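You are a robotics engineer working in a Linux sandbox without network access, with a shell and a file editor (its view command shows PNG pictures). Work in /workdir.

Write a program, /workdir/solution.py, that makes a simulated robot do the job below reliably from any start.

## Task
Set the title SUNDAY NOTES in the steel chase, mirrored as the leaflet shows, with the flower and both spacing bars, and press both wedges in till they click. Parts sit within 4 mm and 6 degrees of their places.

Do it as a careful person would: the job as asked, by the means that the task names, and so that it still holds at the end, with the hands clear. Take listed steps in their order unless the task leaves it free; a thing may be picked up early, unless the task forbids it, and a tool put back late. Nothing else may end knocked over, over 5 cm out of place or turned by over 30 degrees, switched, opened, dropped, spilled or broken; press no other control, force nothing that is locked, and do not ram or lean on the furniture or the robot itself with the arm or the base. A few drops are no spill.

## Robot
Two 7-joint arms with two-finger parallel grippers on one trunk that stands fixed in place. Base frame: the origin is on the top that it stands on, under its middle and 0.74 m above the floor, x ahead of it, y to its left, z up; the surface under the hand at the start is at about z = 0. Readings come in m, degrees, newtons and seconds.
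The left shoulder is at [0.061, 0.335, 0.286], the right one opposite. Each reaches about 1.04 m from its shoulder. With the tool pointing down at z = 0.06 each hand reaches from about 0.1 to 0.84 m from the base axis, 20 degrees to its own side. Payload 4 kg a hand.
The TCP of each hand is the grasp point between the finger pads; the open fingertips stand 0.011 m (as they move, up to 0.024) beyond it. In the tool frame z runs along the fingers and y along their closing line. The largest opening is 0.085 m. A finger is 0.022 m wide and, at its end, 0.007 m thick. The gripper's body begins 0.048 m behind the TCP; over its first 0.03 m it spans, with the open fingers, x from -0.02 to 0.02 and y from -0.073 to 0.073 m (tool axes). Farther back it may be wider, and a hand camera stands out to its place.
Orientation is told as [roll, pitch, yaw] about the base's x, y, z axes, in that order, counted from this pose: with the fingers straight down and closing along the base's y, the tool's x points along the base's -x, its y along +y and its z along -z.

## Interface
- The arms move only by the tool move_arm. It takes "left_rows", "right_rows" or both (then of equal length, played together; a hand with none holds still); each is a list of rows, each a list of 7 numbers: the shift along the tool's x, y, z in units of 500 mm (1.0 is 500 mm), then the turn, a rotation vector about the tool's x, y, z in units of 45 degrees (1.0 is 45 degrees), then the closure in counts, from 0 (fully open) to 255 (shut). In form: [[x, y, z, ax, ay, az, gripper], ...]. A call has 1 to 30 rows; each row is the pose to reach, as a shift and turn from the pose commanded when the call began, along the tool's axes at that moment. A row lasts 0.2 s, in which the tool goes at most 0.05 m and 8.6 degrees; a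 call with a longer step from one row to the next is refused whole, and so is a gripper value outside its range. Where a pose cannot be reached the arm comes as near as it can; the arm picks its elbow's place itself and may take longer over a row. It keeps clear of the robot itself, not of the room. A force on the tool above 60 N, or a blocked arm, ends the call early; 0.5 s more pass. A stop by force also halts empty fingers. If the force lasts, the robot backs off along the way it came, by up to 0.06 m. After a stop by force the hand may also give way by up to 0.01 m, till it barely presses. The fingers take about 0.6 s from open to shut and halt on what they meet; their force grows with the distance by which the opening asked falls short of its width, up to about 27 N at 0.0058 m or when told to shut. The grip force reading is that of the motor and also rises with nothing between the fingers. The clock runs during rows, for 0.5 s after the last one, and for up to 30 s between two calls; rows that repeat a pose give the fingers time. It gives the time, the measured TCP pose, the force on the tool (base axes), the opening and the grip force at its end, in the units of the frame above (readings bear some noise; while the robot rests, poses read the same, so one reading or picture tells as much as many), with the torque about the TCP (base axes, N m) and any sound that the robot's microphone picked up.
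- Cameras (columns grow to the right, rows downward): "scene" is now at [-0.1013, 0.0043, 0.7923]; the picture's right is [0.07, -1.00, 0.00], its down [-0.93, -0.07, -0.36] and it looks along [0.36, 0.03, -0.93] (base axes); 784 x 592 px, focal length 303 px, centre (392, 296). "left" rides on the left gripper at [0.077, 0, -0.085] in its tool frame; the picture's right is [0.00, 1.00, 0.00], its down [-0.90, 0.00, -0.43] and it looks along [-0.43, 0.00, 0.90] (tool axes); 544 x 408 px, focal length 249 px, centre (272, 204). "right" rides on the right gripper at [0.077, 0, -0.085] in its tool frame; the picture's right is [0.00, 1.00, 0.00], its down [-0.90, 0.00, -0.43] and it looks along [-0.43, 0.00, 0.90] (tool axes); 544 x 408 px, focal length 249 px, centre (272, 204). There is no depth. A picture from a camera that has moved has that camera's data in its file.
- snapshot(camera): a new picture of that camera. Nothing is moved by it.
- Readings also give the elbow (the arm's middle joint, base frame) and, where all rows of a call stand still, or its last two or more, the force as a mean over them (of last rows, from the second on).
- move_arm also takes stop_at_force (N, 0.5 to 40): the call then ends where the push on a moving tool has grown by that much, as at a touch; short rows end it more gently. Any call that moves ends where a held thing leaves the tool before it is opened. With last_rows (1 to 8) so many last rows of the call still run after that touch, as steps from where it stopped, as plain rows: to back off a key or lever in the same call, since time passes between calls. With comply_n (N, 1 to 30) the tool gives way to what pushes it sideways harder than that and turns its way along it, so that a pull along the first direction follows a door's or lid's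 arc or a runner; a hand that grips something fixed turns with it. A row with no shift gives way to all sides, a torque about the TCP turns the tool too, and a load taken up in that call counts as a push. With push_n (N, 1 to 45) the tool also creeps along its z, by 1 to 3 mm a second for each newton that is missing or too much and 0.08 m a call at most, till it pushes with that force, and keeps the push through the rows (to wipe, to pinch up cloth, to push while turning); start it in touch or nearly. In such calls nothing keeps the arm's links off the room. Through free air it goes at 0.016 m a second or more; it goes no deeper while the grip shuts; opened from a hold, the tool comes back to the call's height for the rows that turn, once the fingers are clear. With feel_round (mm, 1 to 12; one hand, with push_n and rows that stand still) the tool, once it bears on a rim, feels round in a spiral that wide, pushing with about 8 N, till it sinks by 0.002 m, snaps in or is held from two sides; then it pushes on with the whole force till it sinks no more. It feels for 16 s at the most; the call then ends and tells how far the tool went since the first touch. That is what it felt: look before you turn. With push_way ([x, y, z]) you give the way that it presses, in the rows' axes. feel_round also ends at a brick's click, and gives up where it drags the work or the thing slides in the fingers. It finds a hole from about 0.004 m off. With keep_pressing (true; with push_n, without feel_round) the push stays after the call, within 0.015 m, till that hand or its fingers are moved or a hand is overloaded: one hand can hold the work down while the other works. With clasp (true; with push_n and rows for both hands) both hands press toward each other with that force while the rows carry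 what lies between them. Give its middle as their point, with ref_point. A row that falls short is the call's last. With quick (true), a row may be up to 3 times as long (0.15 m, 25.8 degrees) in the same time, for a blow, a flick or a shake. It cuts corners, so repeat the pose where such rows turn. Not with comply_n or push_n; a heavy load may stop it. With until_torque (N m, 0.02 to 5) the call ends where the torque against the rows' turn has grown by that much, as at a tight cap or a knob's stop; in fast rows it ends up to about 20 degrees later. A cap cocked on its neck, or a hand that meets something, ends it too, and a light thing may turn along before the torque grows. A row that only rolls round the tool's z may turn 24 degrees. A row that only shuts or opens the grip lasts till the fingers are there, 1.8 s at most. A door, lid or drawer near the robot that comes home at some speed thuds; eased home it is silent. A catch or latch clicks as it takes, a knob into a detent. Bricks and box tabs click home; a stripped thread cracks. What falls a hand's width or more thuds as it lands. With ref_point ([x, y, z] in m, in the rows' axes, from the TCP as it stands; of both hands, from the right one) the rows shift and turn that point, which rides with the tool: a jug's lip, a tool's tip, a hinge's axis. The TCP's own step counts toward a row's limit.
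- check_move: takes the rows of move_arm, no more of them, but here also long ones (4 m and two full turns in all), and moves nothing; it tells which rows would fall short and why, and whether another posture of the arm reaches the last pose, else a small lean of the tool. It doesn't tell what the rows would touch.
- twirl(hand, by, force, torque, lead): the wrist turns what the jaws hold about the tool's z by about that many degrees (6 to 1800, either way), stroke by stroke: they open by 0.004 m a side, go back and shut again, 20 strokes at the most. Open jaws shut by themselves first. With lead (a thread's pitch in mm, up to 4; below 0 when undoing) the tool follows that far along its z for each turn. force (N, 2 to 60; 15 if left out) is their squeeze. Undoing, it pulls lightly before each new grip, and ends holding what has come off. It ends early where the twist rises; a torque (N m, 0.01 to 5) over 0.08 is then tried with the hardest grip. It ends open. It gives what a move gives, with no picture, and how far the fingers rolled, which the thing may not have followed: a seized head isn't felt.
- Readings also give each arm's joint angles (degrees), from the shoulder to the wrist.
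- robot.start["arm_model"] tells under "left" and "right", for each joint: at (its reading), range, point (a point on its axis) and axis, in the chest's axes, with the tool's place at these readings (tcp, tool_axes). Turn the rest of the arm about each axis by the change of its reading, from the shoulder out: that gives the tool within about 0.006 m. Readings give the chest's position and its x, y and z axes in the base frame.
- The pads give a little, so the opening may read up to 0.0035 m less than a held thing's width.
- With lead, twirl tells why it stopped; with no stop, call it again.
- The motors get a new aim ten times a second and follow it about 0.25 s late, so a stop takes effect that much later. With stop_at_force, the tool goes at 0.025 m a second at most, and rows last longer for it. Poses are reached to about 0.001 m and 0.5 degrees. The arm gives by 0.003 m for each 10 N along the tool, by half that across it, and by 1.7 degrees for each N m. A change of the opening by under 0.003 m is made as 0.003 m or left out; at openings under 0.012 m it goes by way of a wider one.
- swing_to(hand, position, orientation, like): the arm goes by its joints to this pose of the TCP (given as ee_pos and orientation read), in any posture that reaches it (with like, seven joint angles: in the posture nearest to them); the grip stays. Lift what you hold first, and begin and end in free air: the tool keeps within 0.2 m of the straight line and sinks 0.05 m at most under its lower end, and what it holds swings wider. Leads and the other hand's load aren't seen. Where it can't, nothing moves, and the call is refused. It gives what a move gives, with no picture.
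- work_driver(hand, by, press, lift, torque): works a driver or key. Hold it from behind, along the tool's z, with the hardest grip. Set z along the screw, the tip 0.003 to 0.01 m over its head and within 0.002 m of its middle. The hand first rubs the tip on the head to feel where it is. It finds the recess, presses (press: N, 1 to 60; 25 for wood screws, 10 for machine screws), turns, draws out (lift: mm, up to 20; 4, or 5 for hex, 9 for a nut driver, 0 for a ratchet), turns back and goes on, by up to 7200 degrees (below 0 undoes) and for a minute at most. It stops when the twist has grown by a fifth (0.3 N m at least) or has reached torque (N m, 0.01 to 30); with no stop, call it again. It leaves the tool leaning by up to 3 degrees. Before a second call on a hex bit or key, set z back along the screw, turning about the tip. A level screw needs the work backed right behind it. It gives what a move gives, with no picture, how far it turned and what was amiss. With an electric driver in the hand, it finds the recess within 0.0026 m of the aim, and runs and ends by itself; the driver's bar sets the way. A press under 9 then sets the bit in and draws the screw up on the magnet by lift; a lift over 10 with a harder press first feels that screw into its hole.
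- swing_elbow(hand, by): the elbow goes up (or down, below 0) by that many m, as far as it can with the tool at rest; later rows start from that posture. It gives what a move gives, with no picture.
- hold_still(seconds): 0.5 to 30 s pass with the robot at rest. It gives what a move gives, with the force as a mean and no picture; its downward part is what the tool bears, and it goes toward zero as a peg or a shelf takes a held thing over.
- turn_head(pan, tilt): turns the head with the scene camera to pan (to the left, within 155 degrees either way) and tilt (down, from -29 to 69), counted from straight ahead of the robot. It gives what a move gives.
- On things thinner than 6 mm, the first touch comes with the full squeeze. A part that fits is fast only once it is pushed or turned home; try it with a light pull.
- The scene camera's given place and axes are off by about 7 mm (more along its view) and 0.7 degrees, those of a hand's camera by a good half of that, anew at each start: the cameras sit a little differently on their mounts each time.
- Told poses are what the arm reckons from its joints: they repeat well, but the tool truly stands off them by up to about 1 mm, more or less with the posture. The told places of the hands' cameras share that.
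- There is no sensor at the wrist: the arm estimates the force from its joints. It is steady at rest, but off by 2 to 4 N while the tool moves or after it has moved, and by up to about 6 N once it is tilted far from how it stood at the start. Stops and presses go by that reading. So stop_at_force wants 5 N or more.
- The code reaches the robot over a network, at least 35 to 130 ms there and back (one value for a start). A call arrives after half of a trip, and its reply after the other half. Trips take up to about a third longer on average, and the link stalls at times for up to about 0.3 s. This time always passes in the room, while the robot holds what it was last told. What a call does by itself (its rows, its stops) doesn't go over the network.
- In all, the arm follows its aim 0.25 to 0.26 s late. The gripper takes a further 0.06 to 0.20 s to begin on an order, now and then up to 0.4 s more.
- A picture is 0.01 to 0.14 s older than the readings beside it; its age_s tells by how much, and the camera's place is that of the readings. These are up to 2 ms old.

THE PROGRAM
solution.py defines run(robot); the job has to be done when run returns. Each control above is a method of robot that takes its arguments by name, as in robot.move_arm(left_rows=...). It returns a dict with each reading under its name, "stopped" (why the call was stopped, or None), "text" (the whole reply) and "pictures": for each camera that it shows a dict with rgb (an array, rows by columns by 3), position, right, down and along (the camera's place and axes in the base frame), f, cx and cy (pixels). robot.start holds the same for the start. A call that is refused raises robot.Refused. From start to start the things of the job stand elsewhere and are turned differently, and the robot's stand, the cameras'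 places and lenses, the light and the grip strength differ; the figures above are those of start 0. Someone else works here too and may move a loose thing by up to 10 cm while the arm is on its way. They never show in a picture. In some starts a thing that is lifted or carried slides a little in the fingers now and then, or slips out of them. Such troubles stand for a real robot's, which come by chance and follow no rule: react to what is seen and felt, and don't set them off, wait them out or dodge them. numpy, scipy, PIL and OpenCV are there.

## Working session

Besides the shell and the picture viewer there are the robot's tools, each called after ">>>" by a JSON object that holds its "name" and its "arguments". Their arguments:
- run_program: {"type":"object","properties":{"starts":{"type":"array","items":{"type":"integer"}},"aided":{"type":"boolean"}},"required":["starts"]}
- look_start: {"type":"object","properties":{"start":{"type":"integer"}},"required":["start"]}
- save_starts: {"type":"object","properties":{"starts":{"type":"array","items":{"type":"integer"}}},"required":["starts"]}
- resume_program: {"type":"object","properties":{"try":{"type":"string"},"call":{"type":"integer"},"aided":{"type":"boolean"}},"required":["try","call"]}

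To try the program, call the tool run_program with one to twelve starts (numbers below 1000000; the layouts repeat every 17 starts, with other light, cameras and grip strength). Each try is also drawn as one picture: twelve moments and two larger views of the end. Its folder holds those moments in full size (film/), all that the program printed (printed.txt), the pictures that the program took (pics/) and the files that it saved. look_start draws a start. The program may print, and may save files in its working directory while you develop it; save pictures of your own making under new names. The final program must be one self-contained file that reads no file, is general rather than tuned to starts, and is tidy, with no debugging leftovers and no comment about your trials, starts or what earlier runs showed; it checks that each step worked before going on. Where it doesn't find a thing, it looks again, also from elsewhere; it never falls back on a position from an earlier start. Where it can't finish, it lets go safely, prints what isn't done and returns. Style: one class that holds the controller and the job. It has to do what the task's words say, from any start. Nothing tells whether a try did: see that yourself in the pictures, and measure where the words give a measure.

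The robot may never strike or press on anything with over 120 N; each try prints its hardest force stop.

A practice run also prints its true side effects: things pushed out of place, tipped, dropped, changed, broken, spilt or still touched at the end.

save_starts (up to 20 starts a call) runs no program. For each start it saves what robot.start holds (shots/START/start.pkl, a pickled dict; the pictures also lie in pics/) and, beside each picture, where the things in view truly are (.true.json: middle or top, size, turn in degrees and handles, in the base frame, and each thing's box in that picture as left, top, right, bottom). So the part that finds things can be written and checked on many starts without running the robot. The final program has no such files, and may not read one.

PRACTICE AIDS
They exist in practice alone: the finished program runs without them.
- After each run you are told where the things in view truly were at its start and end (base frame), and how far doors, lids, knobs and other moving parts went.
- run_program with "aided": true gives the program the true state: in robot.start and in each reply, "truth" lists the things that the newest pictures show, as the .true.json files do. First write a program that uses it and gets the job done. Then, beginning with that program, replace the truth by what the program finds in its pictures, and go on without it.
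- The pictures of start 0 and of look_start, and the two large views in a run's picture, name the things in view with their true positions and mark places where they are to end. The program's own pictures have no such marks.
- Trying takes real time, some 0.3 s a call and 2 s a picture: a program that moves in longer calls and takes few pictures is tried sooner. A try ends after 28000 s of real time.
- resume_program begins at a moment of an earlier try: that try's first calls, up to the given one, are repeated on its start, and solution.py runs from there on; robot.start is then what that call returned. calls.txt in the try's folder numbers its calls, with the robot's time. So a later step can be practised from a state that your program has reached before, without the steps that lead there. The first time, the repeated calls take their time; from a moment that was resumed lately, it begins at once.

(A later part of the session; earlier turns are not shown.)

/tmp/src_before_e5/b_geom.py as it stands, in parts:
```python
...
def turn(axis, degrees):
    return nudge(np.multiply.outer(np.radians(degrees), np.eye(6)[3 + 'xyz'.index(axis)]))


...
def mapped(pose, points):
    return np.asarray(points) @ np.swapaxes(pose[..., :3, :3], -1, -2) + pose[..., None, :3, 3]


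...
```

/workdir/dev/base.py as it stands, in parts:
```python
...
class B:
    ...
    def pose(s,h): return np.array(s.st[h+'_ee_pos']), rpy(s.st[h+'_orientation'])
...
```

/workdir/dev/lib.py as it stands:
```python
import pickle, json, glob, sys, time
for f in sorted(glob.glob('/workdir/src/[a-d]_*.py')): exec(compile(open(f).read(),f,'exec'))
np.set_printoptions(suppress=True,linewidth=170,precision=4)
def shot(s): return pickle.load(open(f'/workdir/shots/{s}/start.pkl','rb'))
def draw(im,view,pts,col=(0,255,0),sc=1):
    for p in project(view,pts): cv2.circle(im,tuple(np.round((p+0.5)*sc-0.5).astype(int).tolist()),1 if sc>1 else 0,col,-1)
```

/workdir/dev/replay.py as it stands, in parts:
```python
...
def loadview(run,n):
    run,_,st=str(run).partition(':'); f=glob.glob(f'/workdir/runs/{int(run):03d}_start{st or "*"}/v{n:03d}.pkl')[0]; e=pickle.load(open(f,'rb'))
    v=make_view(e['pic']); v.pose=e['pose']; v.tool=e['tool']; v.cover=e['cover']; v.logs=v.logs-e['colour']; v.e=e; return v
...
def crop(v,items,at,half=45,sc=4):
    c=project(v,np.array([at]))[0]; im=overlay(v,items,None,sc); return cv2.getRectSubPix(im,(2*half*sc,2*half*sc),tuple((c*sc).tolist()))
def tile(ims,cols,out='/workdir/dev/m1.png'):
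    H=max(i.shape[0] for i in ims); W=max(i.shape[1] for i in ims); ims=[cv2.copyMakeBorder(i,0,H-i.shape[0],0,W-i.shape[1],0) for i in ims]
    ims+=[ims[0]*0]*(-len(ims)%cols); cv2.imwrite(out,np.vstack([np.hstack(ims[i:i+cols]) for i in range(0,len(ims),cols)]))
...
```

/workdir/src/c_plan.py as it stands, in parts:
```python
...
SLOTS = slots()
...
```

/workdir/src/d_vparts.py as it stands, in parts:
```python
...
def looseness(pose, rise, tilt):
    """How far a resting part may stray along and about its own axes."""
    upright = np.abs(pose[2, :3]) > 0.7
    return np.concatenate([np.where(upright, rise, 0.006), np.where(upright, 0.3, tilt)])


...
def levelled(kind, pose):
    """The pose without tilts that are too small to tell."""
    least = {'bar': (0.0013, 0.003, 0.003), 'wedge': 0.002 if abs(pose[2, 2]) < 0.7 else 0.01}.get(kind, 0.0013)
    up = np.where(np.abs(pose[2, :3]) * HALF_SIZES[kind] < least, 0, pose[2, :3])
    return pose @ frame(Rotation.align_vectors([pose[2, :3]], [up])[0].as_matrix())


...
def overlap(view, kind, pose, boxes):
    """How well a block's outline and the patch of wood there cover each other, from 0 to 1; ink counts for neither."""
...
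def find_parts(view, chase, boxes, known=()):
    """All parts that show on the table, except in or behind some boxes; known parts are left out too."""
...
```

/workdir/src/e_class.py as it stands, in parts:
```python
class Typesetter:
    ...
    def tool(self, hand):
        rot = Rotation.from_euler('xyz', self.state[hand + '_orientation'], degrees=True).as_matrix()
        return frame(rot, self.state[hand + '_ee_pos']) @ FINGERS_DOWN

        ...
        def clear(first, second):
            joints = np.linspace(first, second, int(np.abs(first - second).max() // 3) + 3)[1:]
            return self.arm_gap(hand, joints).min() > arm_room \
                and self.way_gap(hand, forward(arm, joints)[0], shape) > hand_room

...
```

```bash
cd /workdir && cat dev/replay.py dev/top.py dev/pl.py; sed -n '273,420p' runs/022_start14/trace.txt | grep -v 'v[0-9]*: \|examine' | cut -c1-200 | head -70
```

```text
exec(open('/workdir/dev/lib.py').read())
def loadview(run,n):
    run,_,st=str(run).partition(':'); f=glob.glob(f'/workdir/runs/{int(run):03d}_start{st or "*"}/v{n:03d}.pkl')[0]; e=pickle.load(open(f,'rb'))
    v=make_view(e['pic']); v.pose=e['pose']; v.tool=e['tool']; v.cover=e['cover']; v.logs=v.logs-e['colour']; v.e=e; return v
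def overlay(v,items=(),chase=None,sc=1):
    im=cv2.resize(v.e['pic']['rgb'][...,::-1].copy(),None,fx=sc,fy=sc,interpolation=cv2.INTER_CUBIC)
    for kind,pose in items:
        for n,p,w in part_edges(kind)(v,pose):
            q=mapped(pose,p); s=visible(v,q); draw(im,v,q[s],(0,255,0),sc); draw(im,v,q[~s],(255,0,255),sc)
    if chase is not None:
        for n,p,w in chase_edges(v,chase): draw(im,v,mapped(chase,p),(0,255,255),sc)
    return im
def crop(v,items,at,half=45,sc=4):
    c=project(v,np.array([at]))[0]; im=overlay(v,items,None,sc); return cv2.getRectSubPix(im,(2*half*sc,2*half*sc),tuple((c*sc).tolist()))
def tile(ims,cols,out='/workdir/dev/m1.png'):
    H=max(i.shape[0] for i in ims); W=max(i.shape[1] for i in ims); ims=[cv2.copyMakeBorder(i,0,H-i.shape[0],0,W-i.shape[1],0) for i in ims]
    ims+=[ims[0]*0]*(-len(ims)%cols); cv2.imwrite(out,np.vstack([np.hstack(ims[i:i+cols]) for i in range(0,len(ims),cols)]))
if __name__=='__main__' and sys.argv[0].endswith('replay.py'):
    run=sys.argv[1]; ims=[]
    for n in sys.argv[2:]:
        v=loadview(run,int(n)); items=[(p.kind,p.pose) for p in v.e['parts']]
        l=v.e['load'].get(v.e['camera'])
        if l: items.append((l.kind,v.tool@l.pose))
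        im=overlay(v,items,v.e['chase']); cv2.putText(im,'v'+n,(3,14),0,0.5,(0,255,255)); ims.append(im)
    tile(ims,min(3,len(ims)))
# top.py RUN:START v...  : pictures rectified to the plane of the letters' faces, with the slots drawn
exec(open('/workdir/dev/replay.py').read())
def top(v,z=0.0248,sc=2600):
    xs=np.arange(-0.1,0.1,1/sc); ys=np.arange(0.07,-0.07,-1/sc)
    P=np.stack([*np.meshgrid(xs,ys),np.full((len(ys),len(xs)),z)],-1)
    px=np.float32(project(v,mapped(v.e['chase'],P.reshape(-1,3)))).reshape(len(ys),len(xs),2)
    im=cv2.remap(v.e['pic']['rgb'][...,::-1].copy(),px,None,cv2.INTER_CUBIC); im=np.uint8(255*(im/255)**0.7)
    for k,s in SLOTS:
        if k in OUTLINES:
            c=mapped(s,rectangle(-HALF_SIZES[k],HALF_SIZES[k]))[:,:2]
            cv2.polylines(im,[np.int32(np.c_[(c[:,0]+0.1)*sc,(0.07-c[:,1])*sc]*16)],True,(0,255,0),1,shift=4)
    return im
ims=[]
for n in sys.argv[2:]:
    im=top(loadview(sys.argv[1],int(n))); cv2.putText(im,'v'+n,(3,14),0,0.5,(0,255,255)); ims.append(im)
tile(ims,min(3,len(ims)))
# pl.py RUN:START v... : the parts as believed before each picture
exec(open('/workdir/dev/replay.py').read())
for n in sys.argv[2:]:
    e=loadview(sys.argv[1],int(n)).e
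    print('v'+n,e['camera'],'; '.join('%s%s %s%s'%(p.kind,'' if p.sure else '?',' '.join('%.0f'%x for x in (inv(e['chase'])@p.pose)[:3,3]*1e3),'' if p.pose[2,2]>0.99 else ' up%.2f'%p.pose[2,2]) for p in e['parts']))
1282   swing  right 3 s
1287 take bar left [ 209.8 -105.4   10.3] SET lean 0 cost 1.4
1294   taken True v137 [387.2 152.6  12.3] tilt 4.7 width 13.9
1298   v138 load moved [ 0.1 -1.5  0. ] [-0. -0. -0.]
1298   v138 chase [-0.2 -1.8 -0.3] -0.14
1300     at [-3.6 -4.6 25.8] [ 0.2 -0.  -0.1] force [-0.2  0.7  1.6]
1301     at [-4.5 -3.8 16.1] [ 0.3 -0.  -0.1] force [-1.  -0.9  1.6]
1302     at [-4.  -2.2 15.8] [ 0.3 -0.  -0.1] force [-0.2 -2.   0.9]
1304     felt [-4.3  0.5 16.1] 0.09 force [-0.7 -4.8  2.1]
1305     at [-4.3  0.5 16.1] [-0.1 -0.   0.1] force [-0.5 -2.2  1.9]
1306     at [-3.7  0.4  8.7] [0.2 5.7 0.1] force [-0.8 -0.6  1.2]
1306     at [-2.4  0.5  8.5] [0.2 5.4 0.1] force [-2.8  0.3  1.1]
1309     felt [ 3.7 -0.3  8.5] -0.00 force [-3.4 -0.6  1.6]
     short: [ 3.1 -0.2 -6.6] [ 15.8  60.6 -16.   57.   17.3  61.3 -31.7] [ 0.7  0.  10.4] []
1310     at [ 0.8 -0.1  8.9] [0.2 3.3 0.1] force [-0.7  0.  10.4]
1310 TROUBLE RuntimeError: the arm fell short ['advance', 'set_part', 'lay_bar', 'guide']
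1319   put aside [  70. -140.    7.]
1324   v139 chase [-1.1  0.6  0.1] -0.05
1324 inspect v139 13 -> 13 [] worst mm 1.2 yaw 1.0 share 0.86 match 0.71
1328 take bar left [  71.3 -140.5    6.9] SET lean 0 cost 0.4
1335   taken True v141 [529.8 185.   11.8] tilt 4.4 width 13.9
1338   v142 load moved [-0.1 -1.5 -0.2] [-0.   0.1 -0. ]
1338   v142 chase [-0.2 -1.5 -0.3] -0.12
1340     at [-3.8 -3.6 26.1] [-0.  -0.1  0.3] force [-0.2 -0.1  3.2]
1341     at [-4.  -3.4 15.8] [-0.1 -0.2  0.3] force [-2.2 -0.7  1. ]
1342     at [-3.9 -1.1 16.1] [-0.1 -0.1  0.2] force [-2.3 -1.9  1.1]
1343     felt [-4.2  0.4 15.9] -0.03 force [-1.9 -6.2  0.5]
1344     at [-4.   0.3 15.6] [-0.1 -0.1 -0. ] force [-2.2 -1.6 -0.2]
1345     at [-3.3  0.2  9.1] [ 0.1  5.5 -0. ] force [-3.3 -1.4  3.7]
1346     at [-1.4  0.2  8.3] [-0.   5.1 -0.1] force [-0.5 -1.7  2.3]
1348     felt [3.4 0.  8.6] -0.10 force [-4.3 -1.8  2.2]
     short: [ 3.   0.6 -7.3] [ 14.5  61.4 -19.6  56.3  20.5  62.5 -33.1] [ 2.   0.  10.7] []
1350     at [ 0.8  0.3 10. ] [ 0.2  3.  -0.1] force [-2.   0.  10.7]
1350 TROUBLE RuntimeError: the arm fell short ['advance', 'set_part', 'lay_bar', 'guide']
1359   put aside [  70. -140.    7.]
1363   v143 chase [-1.1  0.3  0.1] -0.09
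1363 inspect v143 13 -> 13 [] worst mm 1.0 yaw 0.6 share 0.86 match 0.74
1370 take bar left [  71.3 -140.2    6.9] SET lean 0 cost 0.7
1376   taken True v145 [535.8 181.1  11.9] tilt 4.4 width 13.9
1383   v146 load moved [-0.  -1.6 -0.2] [-0.   0.1 -0.1]
1383   v146 chase [-0.3 -0.7 -0.4] 0.29
1385     at [-4.2 -4.8 25.3] [-0.   0.3 -0.1] force [ 0.3 -1.8  1.9]
1386     at [-4.1 -4.4 14.9] [-0.   0.3 -0.1] force [-1.2 -2.   1.2]
1387     at [-4.1 -2.  15.8] [-0.   0.3 -0.1] force [-1.8 -2.4  1.6]
1389     felt [-4.3 -0.1 16.2] -0.19 force [-1.6 -5.2  2. ]
1390     at [-4.1 -0.4 16.5] [ 0.2 -0.1 -0.3] force [-1.7 -1.8  1.1]
1392     at [-3.3 -1.1  8.5] [ 0.2  5.7 -0.2] force [-1.5 -1.2  3.3]
1392     at [-1.9 -1.6  7.6] [ 0.2  5.4 -0.2] force [-0.6 -2.   2.1]
1394     felt [ 2.7 -0.4  7.6] -0.00 force [-6.4 -1.1  4. ]
1396     at [ 2.6 -1.5  3. ] [ 0.3  2.3 -0.3] force [-3.1 -1.4  2.2]
1399   let go [ 2.6 -1.5  3. ] [ 0.3  2.3 -0.3] force [-3.1 -1.4  2.2]
1400   v147 sits bar True
1412 take wedge left [-113.2   70.9   10.4] MOVE lean 15 cost 0.6
1419   taken True v150 [713.4 -25.6  10.3] tilt 0.0 width 30.1
1430   put aside [210.  35.  14.]
1437 take wedge left [145.6 123.2   9.1] ROLL lean 35 cost 1.5
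1444   taken True v152 [455.5 -80.1   9.8] tilt 0.0 width 30.1
1455   put aside [ 175. -105.   17.]
1459 take wedge left [ 175. -105.   17.] SET lean 0 cost 0.8
1466   taken True v154 [425.4 148.6  17.6] tilt 0.0 width 30.1
1470   v155 load moved [ 0.3 -0.  -0.5] [-0.1  3.7 -0. ]
1470   v155 chase [-0.3 -1.1 -0.5] 0.37
1472     at [ 0.2  0.  23.4] [-0.2 -0.2 -0. ] force [-0.9 -0.4  1.7]
1474     at [-0.8 -0.4  1.3] [-0.2 -0.1 -0. ] force [-2.1 -0.4  2.6]
1476   let go [-0.8 -0.4  1.3] [-0.2 -0.1 -0. ] force [-2.1 -0.4  2.6]
1483    push 20 z 62.8 [-6.   4.8 20.3]
1483    ! move_arm  {'heard': 'snap'}
1498 take wedge left [210.4  33.5  14.5] ROLL lean 35 cost 1.4
1505   taken True v158 [390.9   7.6  14.7] tilt 0.0 width 30.1
1516   put aside [210.  35.  22.]
```

```bash
cd /workdir && python dev/replay.py 22:9 27 28 29 30
```

```text
(no output)
```

View /workdir/dev/m1.png

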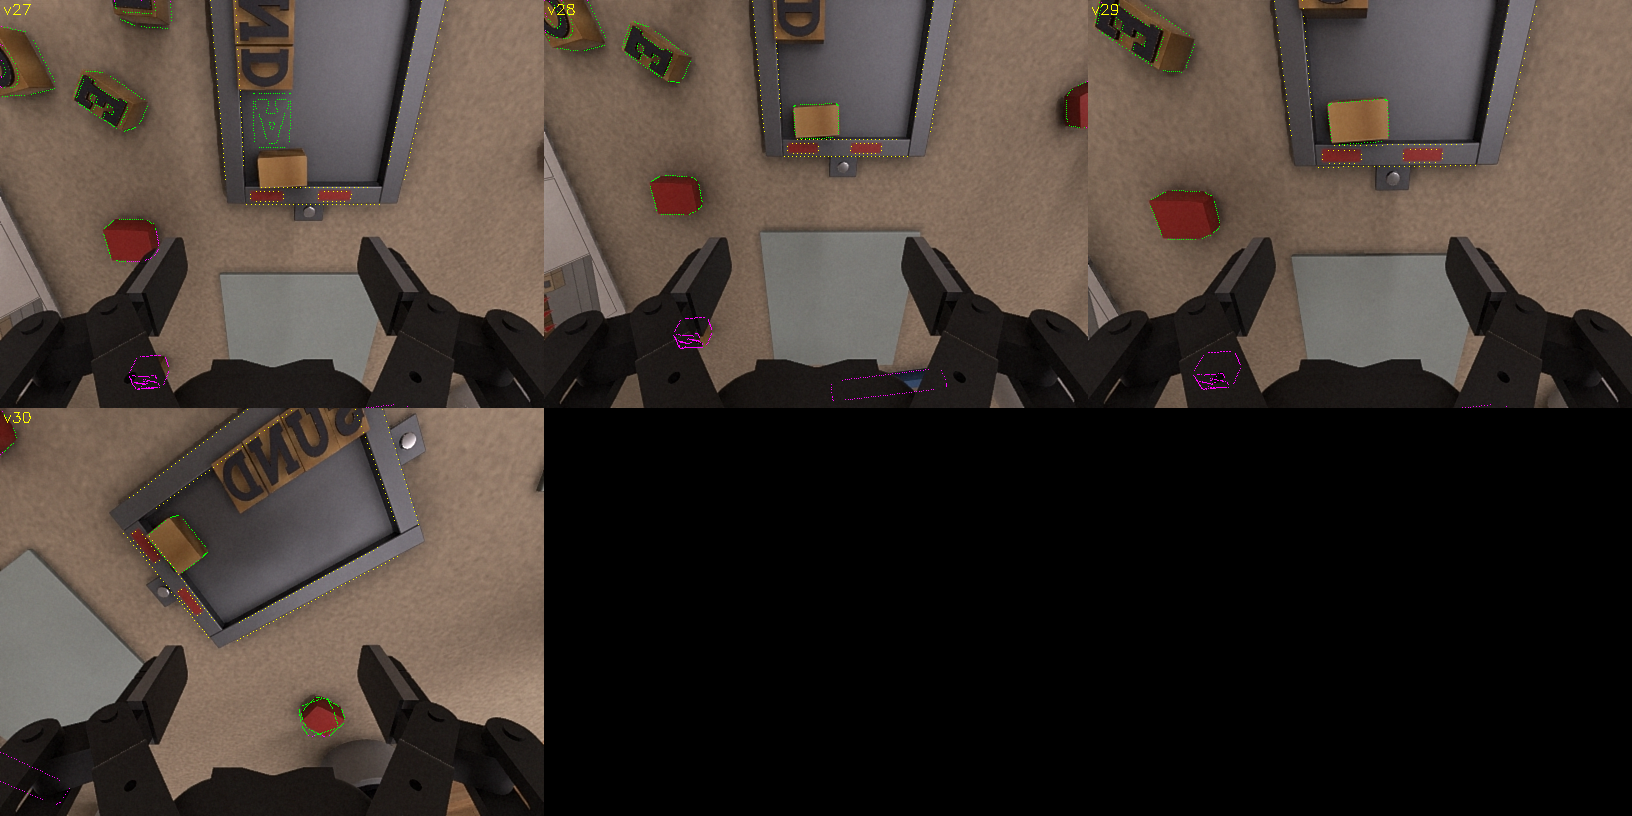

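```bash
cd /workdir && cat dev/t19.py; grep -n -B6 -A8 'TROUBLE' runs/022_start13/trace.txt | cut -c1-200;  grep -n -B8 -A8 'not in the right' runs/022_start16/trace.txt | cut -c1-200; grep -n -B14 -A12 'does not sit' runs/022_start14/trace.txt | cut -c1-200
```

```text
# hypotheses for side-lying blocks
exec(open('/workdir/dev/replay.py').read())
_j=judged; LOGJ=[]
def judged(view,kind,pose,boxes):
    r=_j(view,kind,pose,boxes); LOGJ.append(r); return r
CASES=[('21:0',(67,68,69,70,72,73),(-0.212,0.036)),('20:6',(23,24,25),(-0.332,-0.107)),('20:0',(60,61,62,63,64),(0.402,0.023))]
for run,ns,at in CASES:
    for n in ns:
        v=loadview(run,n); LOGJ.clear(); ch=v.e['chase']; P=mapped(ch,[(*at,0.012)])[0]
        out=[p for p in find_parts(v,ch,[]) if norm(p.pose[:3,3]-P)<0.03]
        print(run,n,'->',[(p.kind,bool(p.sure),int(p.quality),np.abs(p.pose[2,:3]).argmax()) for p in out],'|',' '.join('%s:%s%d %.2f%s'%(r.kind[0],'-+'[int(r.pose[2,np.abs(r.pose[2,:3]).argmax()]>0)],np.abs(r.pose[2,:3]).argmax(),r.merit,'f'*int(r.fits)) for r in LOGJ if norm(r.pose[:3,3]-P)<0.03))
60- 211 inspect v32 6 -> 6 [] worst mm 2.3 yaw 0.7 share 0.77 match 0.82
61- 211 examine bar [267.6 132.3   7.7] 0
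62- 216   v33: wedge wedge * T O S bar bar?
63- 220 take bar right [265.4 132.3   7.3] SET lean 0 cost 0.6
64- 220   v34: wedge wedge * T O S bar bar?
65- 227   taken True v35 [ 437.8 -118.7    7.9] tilt 1.4 width 18.1
66: 231 TROUBLE RuntimeError: the bar has shifted in the hand ['advance', 'set_part', 'measure_load', 'measure_load']
67- 241   put aside [ 35. 105.   7.]
68- 245   v37 chase [-0.5  0.1  0.2] -0.02
69- 245 inspect v37 6 -> 6 [] worst mm 1.8 yaw 0.5 share 0.76 match 0.82
70- 250 take bar right [ 35.4 104.9   6.8] SET lean 0 cost 0.4
71- 250   v38: wedge wedge * T O S bar? bar
72- 256   taken True v39 [410.5 118.6   7.6] tilt 0.0 width 18.1
73- 259   v40 load moved [ 0.1 -0.1  0.2] [ 0.  -0.1  0. ]
74- 259   v40 chase [-0.3  0.8 -0.4] -0.04
143- 517   v71 chase [0.1 0.4 0.4] 0.31
144- 525   let go [-0.3 -0.1  1.2] [-0.2  0.2 -0.1] force [-1.1 -3.2 -0.9]
145- 526   v72 sits * True [ 0.8 -0.6  0.2] [-0.2 -0.2  0.5] 0.98 0.89
146- 532   v73 chase [ 0.3 -1.2  0.5] -0.37
147- 532 inspect v73 13 -> 13 [] worst mm 3.1 yaw 1.0 share 0.85 match 0.81
148- 539   swing  left 5 s
149- 544 take bar right [293.  207.1   6.9] SET lean 0 cost 1.4
150- 544   v74: wedge wedge bar
151: 550 TROUBLE RuntimeError: the bar is not in the right hand ['advance', 'take', 'take', 'check_grip']
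152- 552 examine bar [291.4 203.6   8.4] 0
153- 557   v76: wedge wedge bar
154- 562 take bar right [292.  205.7   5.9] SET lean 1 cost 0.5
155- 562   v77: wedge wedge bar
156- 568   taken True v78 [ 510.6 -143.6    8.3] tilt 0.0 width 18.0
157- 574   v79 load moved [ 0.1  0.  -3.2] [-0.   2.4 -0. ]
158- 574   v79 chase [ 0.2  1.  -0.8] 0.05
159- 576     at [-3.7 -4.6 25.9] [ 0.1  0.1 -0.1] force [-1.3  1.8 -2.9]
351-1498   v157: wedge
352-1505   taken True v158 [390.9   7.6  14.7] tilt 0.0 width 30.1
353-1516   put aside [210.  35.  22.]
354-1520 take wedge left [210.  35.  22.] SET lean 0 cost 0.8
355-1520   v159: wedge
356-1527   taken True v160 [391.6   8.   22.5] tilt 0.0 width 30.1
357-1532   v161 load moved [ 1.3  0.  -1. ] [-0.   6.5 -0.1]
358-1532   v161 chase [-0.4 -1.3 -0.7] -0.13
359-1533     at [-0.8 -0.1 23.5] [ 0.1 -0.   0. ] force [-3.   0.2  3. ]
360-1535     at [-0.8 -1.   1.6] [-0.1  0.1 -0.1] force [-0.9 -0.5  2.8]
361-1538   let go [-0.8 -1.   1.6] [-0.1  0.1 -0.1] force [-0.9 -0.5  2.8]
362-1544    push 20 z 63.8 [-3.2  3.1 20.2]
363-1551    push 28 z 63.5 [-5.1  6.4 27.4]
364-1558    push 36 z 63.3 [-9.5  7.7 36. ]
365:1561 TROUBLE RuntimeError: the wedge does not sit in its place ['advance', 'set_part']
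366-1562 examine wedge [-68.3 -16.2  22.6] 0
367-1566   v162: wedge
368-1569 take wedge left [-67.5 -16.7  22.6] SET lean 0 cost 0.2
369-1569   v163: 
370-1569   taken False v163 [667.6  61.4  22.9] tilt 0.0 width 46.5
371-1574   v164 chase [-0.8 -1.2  0.3] -0.04
372-1574 inspect v164 15 -> 15 [] worst mm 1.5 yaw 0.6 share 0.81 match 0.82
373-1580   swing  left 4 s
374-1580   v165: wedge?
375-1580 examine wedge [-84.  -16.   16.9] 0
376-1585   v166: 
377-1589   v167: 
```

```bash
cd /workdir && cat > dev/t21.py <<'EOF'
# t21.py RUN:START x y v... : hypotheses near a place (chase frame, mm)
exec(open('/workdir/dev/replay.py').read())
_j=judged; LOGJ=[]
def judged(view,kind,pose,boxes):
    r=_j(view,kind,pose,boxes); r.cover=overlap(view,kind,r.pose,boxes) if kind=='block' else 0; r.share=LS[0]; LOGJ.append(r); return r
_f=fit_part; LS=[0]
def fit_part(*a,**k):
    r=_f(*a,**k); LS[0]=r[1]; return r
run=sys.argv[1]; at=np.array(sys.argv[2:4],float)/1e3; ims=[]
for n in map(int,sys.argv[4:]):
    v=loadview(run,n); LOGJ.clear(); ch=v.e['chase']; P=mapped(ch,[(*at,0.012)])[0]
    known=[Record(kind=k,pose=ch@s) for k,s in SLOTS[:v.e['seated']]]
    out=[p for p in find_parts(v,ch,[],known) if norm(p.pose[:3,3]-P)<0.04]
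    print(run,n,'->',[(p.kind,bool(p.sure),int(p.quality),int(np.abs(p.pose[2,:3]).argmax())) for p in out])
    for r in sorted([r for r in LOGJ if norm(r.pose[:3,3]-P)<0.04],key=lambda r:-r.merit)[:5]: print('    ',r.kind,np.round(r.pose[2,:3],2),np.round((inv(ch)@r.pose)[:3,3]*1e3,1),'merit %.2f share %.2f cover %.2f'%(r.merit,r.share,r.cover),'fits'*int(r.fits))
    ims.append(crop(v,[(p.kind,p.pose) for p in out],P,*([110,2] if any(p.kind=='bar' for p in out) else [50,4])))
tile(ims,4)
EOF
python dev/t21.py 22:9 -63 24 27 28 29 30; python dev/replay.py 22:13 34 35 36; cp dev/m1.png dev/m2.png;  python dev/replay.py 22:16 74 75 76; python - <<'EOF'
import cv2,numpy as np
cv2.imwrite('/workdir/dev/m1.png',np.vstack([cv2.imread('/workdir/dev/m2.png'),cv2.imread('/workdir/dev/m1.png')]))
EOF
```

```text
22:9 27 -> [('block', False, 1185, 2)]
     block [ 0.  0. -1.] [-63.2  23.9  12. ] merit 0.74 share 0.85 cover 0.82 
     T [0. 0. 1.] [-51.1  36.8  12.2] merit 0.66 share 0.23 cover 0.00 
     A [ 0.17 -0.    0.99] [-78.8  24.3  12.6] merit 0.65 share 0.30 cover 0.00 
     A [ 0. -0.  1.] [-68.6  46.2  12.5] merit 0.64 share 0.27 cover 0.00 
     block [-1.  0.  0.] [-64.   23.9  13.4] merit 0.63 share 0.93 cover 0.82 
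22:9 28 -> [('block', False, 1507, 0)]
     block [-1. -0. -0.] [-62.1  23.7  15.5] merit 1.07 share 0.89 cover 0.81 
     block [-1.  0.  0.] [-64.2  23.6  15.2] merit 0.74 share 0.82 cover 0.82 
     block [ 0.  0. -1.] [-63.6  23.5  13.6] merit 0.69 share 0.89 cover 0.82 
     A [-0. -0.  1.] [-70.4  45.1  11.4] merit 0.65 share 0.33 cover 0.00 
     T [-0. -0.  1.] [-49.9  37.3  12.1] merit 0.59 share 0.18 cover 0.00 
22:9 29 -> [('block', False, 2862, 0)]
     block [-1. -0.  0.] [-61.2  23.9  14.9] merit 1.72 share 0.82 cover 0.84 
     block [-1.  0.  0.] [-63.7  24.2  14.9] merit 0.84 share 0.88 cover 0.84 
     block [-0.  0. -1.] [-63.3  23.8  13.9] merit 0.78 share 0.85 cover 0.83 
     T [-0. -0.  1.] [-49.7  36.7  12.5] merit 0.62 share 0.19 cover 0.00 
     A [-0. -0.  1.] [-70.   44.4  12.1] merit 0.58 share 0.22 cover 0.00 
22:9 30 -> [('block', False, 1017, 2)]
     block [-0.  0. -1.] [-62.8  23.6  13. ] merit 0.80 share 0.95 cover 0.81 
     Y [0. 0. 1.] [-59.3  44.6  12.7] merit 0.68 share 0.23 cover 0.00 
     block [-1.  0. -0.] [-63.7  23.8  14.3] merit 0.67 share 0.99 cover 0.81 
     Y [0. 0. 1.] [-48.3  37.5  12.2] merit 0.65 share 0.21 cover 0.00 
     T [ 0. -0.  1.] [-51.1  37.8  12.2] merit 0.64 share 0.21 cover 0.00 
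```

View /workdir/dev/m1.png

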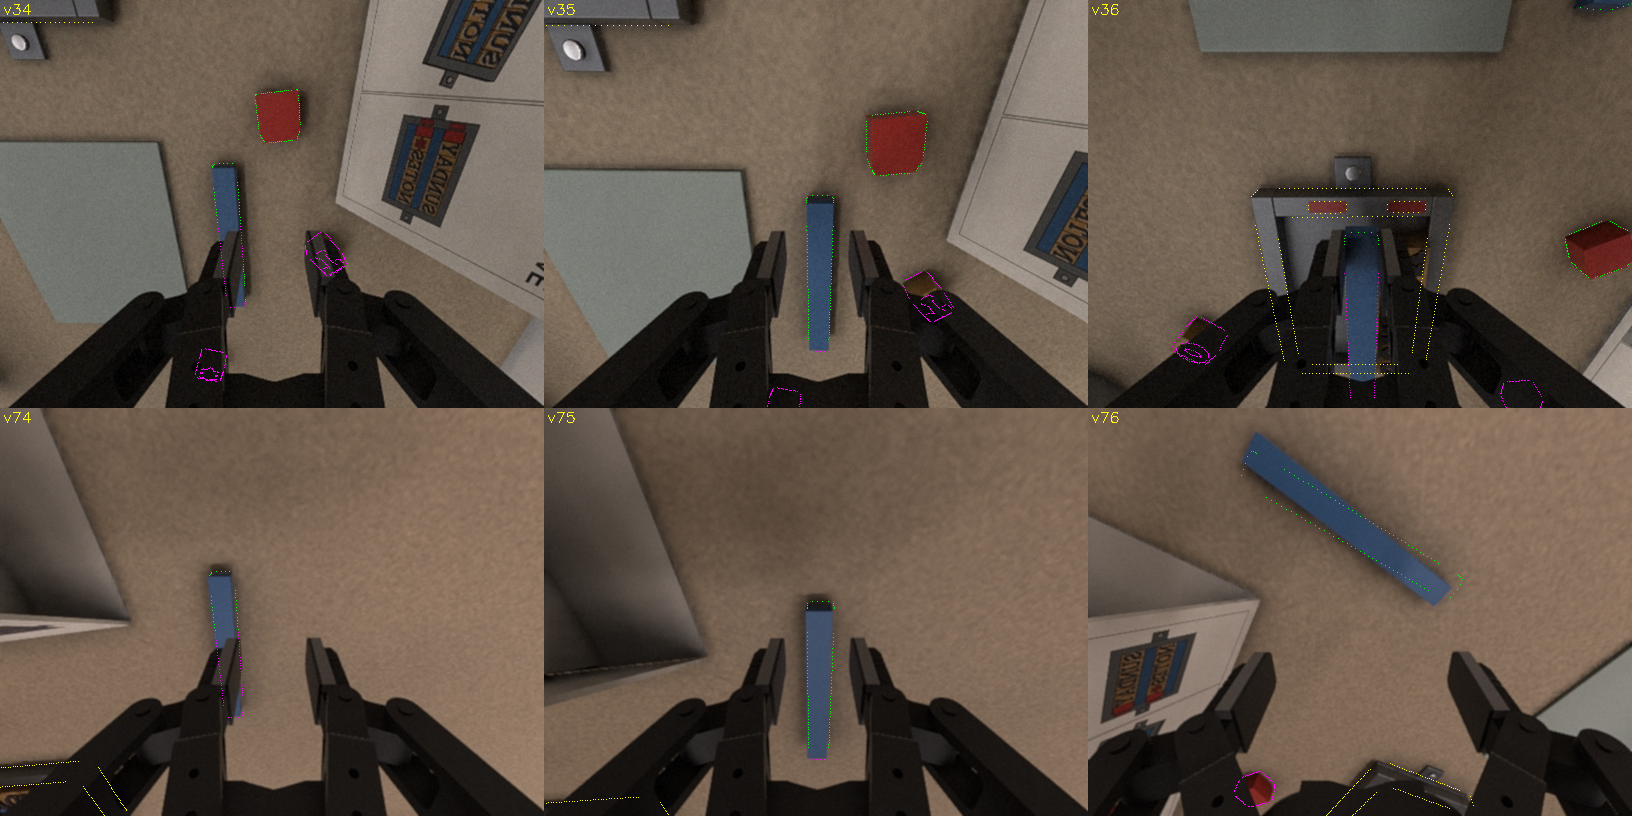

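```bash
cd /workdir && cat dev/build.py; cat dev/mock2.py | head -120; python dev/replay.py 22:14 162 163 164 166 70 72
```

```text
import sys, glob
# build.py [dev tail files...]: final build without arguments
s=''.join(open(f).read() for f in sorted(glob.glob('/workdir/src/[a-y]_*.py')))
if len(sys.argv)>1:
    for f in sys.argv[1:]: s+='\n\n'+open(f).read()
else: s+=open('/workdir/src/z_run.py').read()
compile(s,'solution.py','exec')
open('/workdir/solution.py','w').write(s); print(len(s.splitlines()),'lines')
# planner test with oracle vision: python dev/mock2.py start...   (uses src/*.py + dev/trace.py)
import sys, os, glob
src=''.join(open(f).read() for f in sorted(glob.glob('/workdir/src/[a-y]_*.py')))
exec(compile(src,'solution.py','exec'))
m=open('/workdir/dev/mock.py').read(); exec(m[m.index('class Mock'):m.index("if __name__")])
import pickle, json, time
VERBOSE=os.environ.get('V')
def world(n):
    from collections import Counter
    need=Counter(k for k,_ in SLOTS); W=[]
    for s in range(n%17,57,17):
        for f in sorted(glob.glob(f'/workdir/shots/{s}/pics/*.true.json'))[::-1]:
            for t in json.load(open(f))['things']:
                if t['name'] not in TN: continue
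                k=TN[t['name']]; P=shift(*t['centre'])@turn('z',t['yaw'])@turn('y',90 if t['tilt']>60 else 0)@turn('x',t['tilt'] if t['tilt']<60 else 0)
                if need[k]>0 and all(norm(w.pose[:3,3]-P[:3,3])>0.02 for w in W): W.append(Record(kind=k,pose=P)); need[k]-=1
    return W
def find_parts(view,chase,boxes,known=()):
    out=[]
    for w in WORLD:
        if any(norm(k.pose[:3,3]-w.pose[:3,3])<0.008 for k in known): continue
        sight=view.pose[:3,3]-w.pose[:3,3]; scale=view.f/norm(sight)
        if visible(view,corners_of(w.kind,w.pose),boxes).mean()<0.5 or unit(sight)[2]<0.4: continue
        q=scale*unit(sight)[2]**2 if scale>LEAST_SCALE else 0; sure=q>0 and in_sight(view,w.kind,w.pose,boxes)>0.85; k=w.kind
        if k in OUTLINES and w.pose[2,2]<0.7: k='block'; sure&=q>CLOSE_LOOK
        elif k in OUTLINES and not sure: k='block'
        out.append(Record(kind=k,pose=w.pose.copy(),sure=sure,quality=q))
    return out
def fit_part(views,kind,pose,*a):
    return pose,1.0
def find_chase(view,f=find_chase):
    global CH
    if CH is None: CH=f(view)
    return CH
os.makedirs('/tmp/mock',exist_ok=True)
for n in map(int,sys.argv[1:]):
    os.makedirs(f'/tmp/mock/{n}',exist_ok=True); os.chdir(f'/tmp/mock/{n}')
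    exec(open('/workdir/dev/trace.py').read().replace("pickle.dump(","(lambda *a:0)(").replace("open('v%03d.pkl'%self.n,'wb')","0")); WORLD=world(n); CH=None
    class Oracle(Dev):
        def fit_chase(s,view,pose,*a): return pose
        def advance(s):
            pickle.dump({k:v for k,v in vars(s).items() if k not in('robot','held')},open('state.pkl','wb')); super().advance()
        def recover(s):
            super().recover(); s.mishaps+=6
        def measure_load(s,*a): pass
        def sits(s,*a): return True
        def inspect(s): s.in_doubt=False; s.look_at('bar', s.chase @ shift(z=RIM), (0.18, 0.22), list(s.chases))
        def holding(s,h): return True
        def press(s,*a): super().press(*a); s.clicks+=1
        def feel(s,h,seat,g): return np.eye(4)
        def take(s,part,hold):
            r=super().take(part,hold)
            if r:
                s.held=min(WORLD,key=lambda w:norm(w.pose[:3,3]-part.pose[:3,3])); WORLD[:]=[w for w in WORLD if w is not s.held]; s.rel0=inv(part.pose)@s.held.pose
            return r
        def let_go(s,hand,spare):
            p=super().let_go(hand,spare); s.held.pose=grounded(s.held.kind,p.pose@s.rel0); WORLD.append(s.held); return p
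    from collections import Counter
    print=lambda *a,_p=__builtins__.print,**k: None if a[0]=='Trouble:' or a[0].startswith('The title') else _p(*a,**k)
    missing=Counter(k for k,_ in SLOTS)-Counter(w.kind for w in WORLD)
    for i,k in enumerate(missing): WORLD.append(Record(kind=k,pose=shift(0.16,0.0-0.06*i,0.0115)))
    r=Mock(n); d=Oracle(r); t=time.time()
    try: d.work()
    except Exception: log(traceback.format_exc()); print(traceback.format_exc()[-400:])
    T=open('trace.txt').read()
    print('start',n,'seated',d.seated,'sim %.0f s, %d calls, %d pics, cpu %.0f s'%(r.t,r.calls,d.n,time.time()-t),len(d.chases),'hands; aside',T.count('put aside'),'swings',T.count('swing'),'loaded',T.count('LOADED'),'trouble',T.count('TROUBLE'),dict(missing) or '',flush=True)
```

View /workdir/dev/m1.png

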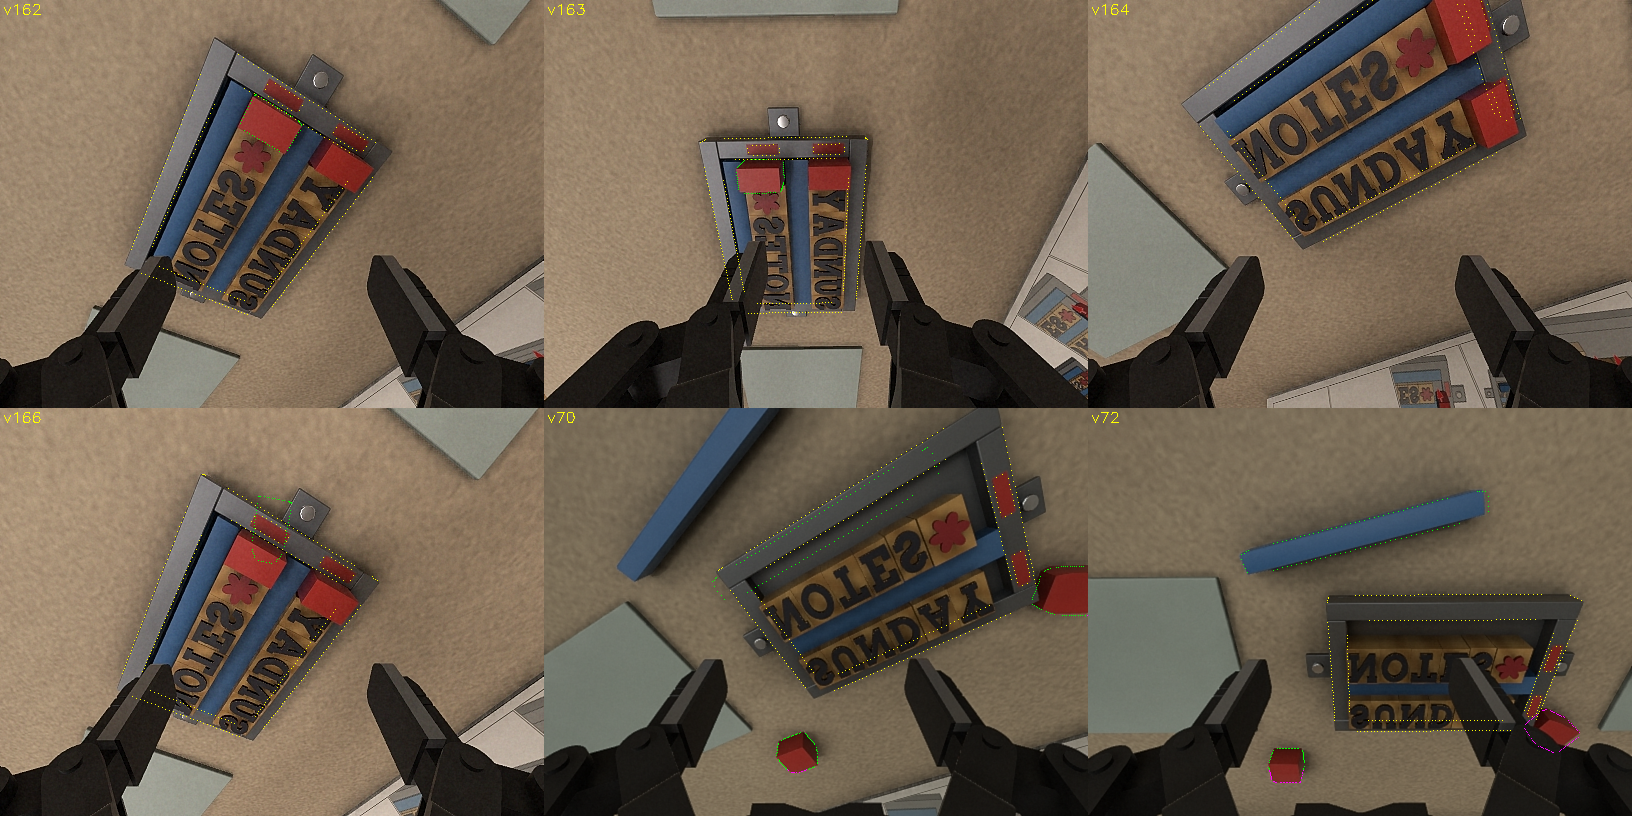

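```bash
cd /workdir && cat > dev/t22.py <<'EOF'
# flat or on its side: two-view shares at every take of a bar
exec(open('/workdir/dev/replay.py').read())
import re
for d in sorted(glob.glob('/workdir/runs/02[12]_start*')):
    T=open(d+'/trace.txt').read().splitlines(); run=d.split('/')[-1].replace('_start',':'); out=[]
    for i,l in enumerate(T):
        if ' take bar' in l and 'taken' in T[i+2]:
            n=int(re.search(r' v(\d+)',T[i+2]).group(1)); m=int(re.search(r'v(\d+)',T[i+1]).group(1))
            if n==m: continue
            V=[loadview(run,m),loadview(run,n)]; e=V[1].e
            p=min((p for p in e['parts'] if p.kind=='bar'),key=lambda p:norm(p.pose[:3,3]-V[1].tool[:3,3]))
            flat=p.pose if p.pose[2,2]>0.7 else max(p.pose@turn('x',90),p.pose@turn('x',-90),key=lambda q:q[2,2]); r=[]
            for q in (flat,flat@turn('x',90)):
                q=fit_part(V,'bar',q,looseness(q,0.004,0.15))[0]
                q,s=fit_part(V,'bar',levelled('bar',q),looseness(q,0.004,1e-4)); r.append('%.2f z%.1f'%(s,q[2,3]*1e3))
            out.append('/'.join(r))
    print(run,' | '.join(out[:14]))
EOF
python dev/t22.py
```

```text
021:0 0.77 z6.1/0.71 z16.3 | 0.87 z7.9/0.64 z17.5
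021:3 0.82 z7.7/0.66 z17.6 | 0.77 z6.1/0.58 z16.5
021:6 0.73 z6.3/0.58 z15.3 | 0.85 z7.7/0.56 z14.2
021:7 0.77 z7.3/0.60 z12.1 | 0.79 z8.9/0.70 z18.4 | 0.81 z8.8/0.75 z7.6 | 0.84 z8.0/0.64 z14.2
022:10 0.86 z7.3/0.68 z18.2 | 0.88 z5.2/0.63 z15.5
022:11 0.85 z7.0/0.48 z16.9 | 0.81 z7.5/0.43 z17.1
022:12 0.78 z7.7/0.60 z12.6 | 0.79 z6.9/0.71 z17.3 | 0.77 z7.5/0.51 z13.6
022:13 0.89 z7.8/0.63 z16.2 | 0.84 z7.6/0.49 z13.2 | 0.86 z6.8/0.73 z4.4
022:14 0.80 z7.5/0.45 z17.4 | 0.85 z8.4/0.64 z20.5 | 0.48 z-3.2/1.00 z7.6 | 0.41 z2.9/0.99 z9.3 | 0.37 z2.3/0.99 z8.6 | 0.45 z-0.9/0.99 z9.2 | 0.49 z-1.3/1.00 z9.6 | 0.48 z-3.2/1.00 z9.2 | 0.49 z2.8/1.00 z9.2 | 0.55 z2.5/0.99 z8.7 | 0.42 z3.8/0.99 z9.7 | 0.43 z3.8/1.00 z9.2 | 0.46 z3.0/1.00 z8.8 | 0.53 z4.2/1.00 z10.2
022:15 0.89 z7.7/0.62 z14.8 | 0.77 z6.3/0.72 z16.7
022:16 0.93 z7.4/0.58 z19.5 | 0.85 z8.2/0.64 z18.0
022:9 
```

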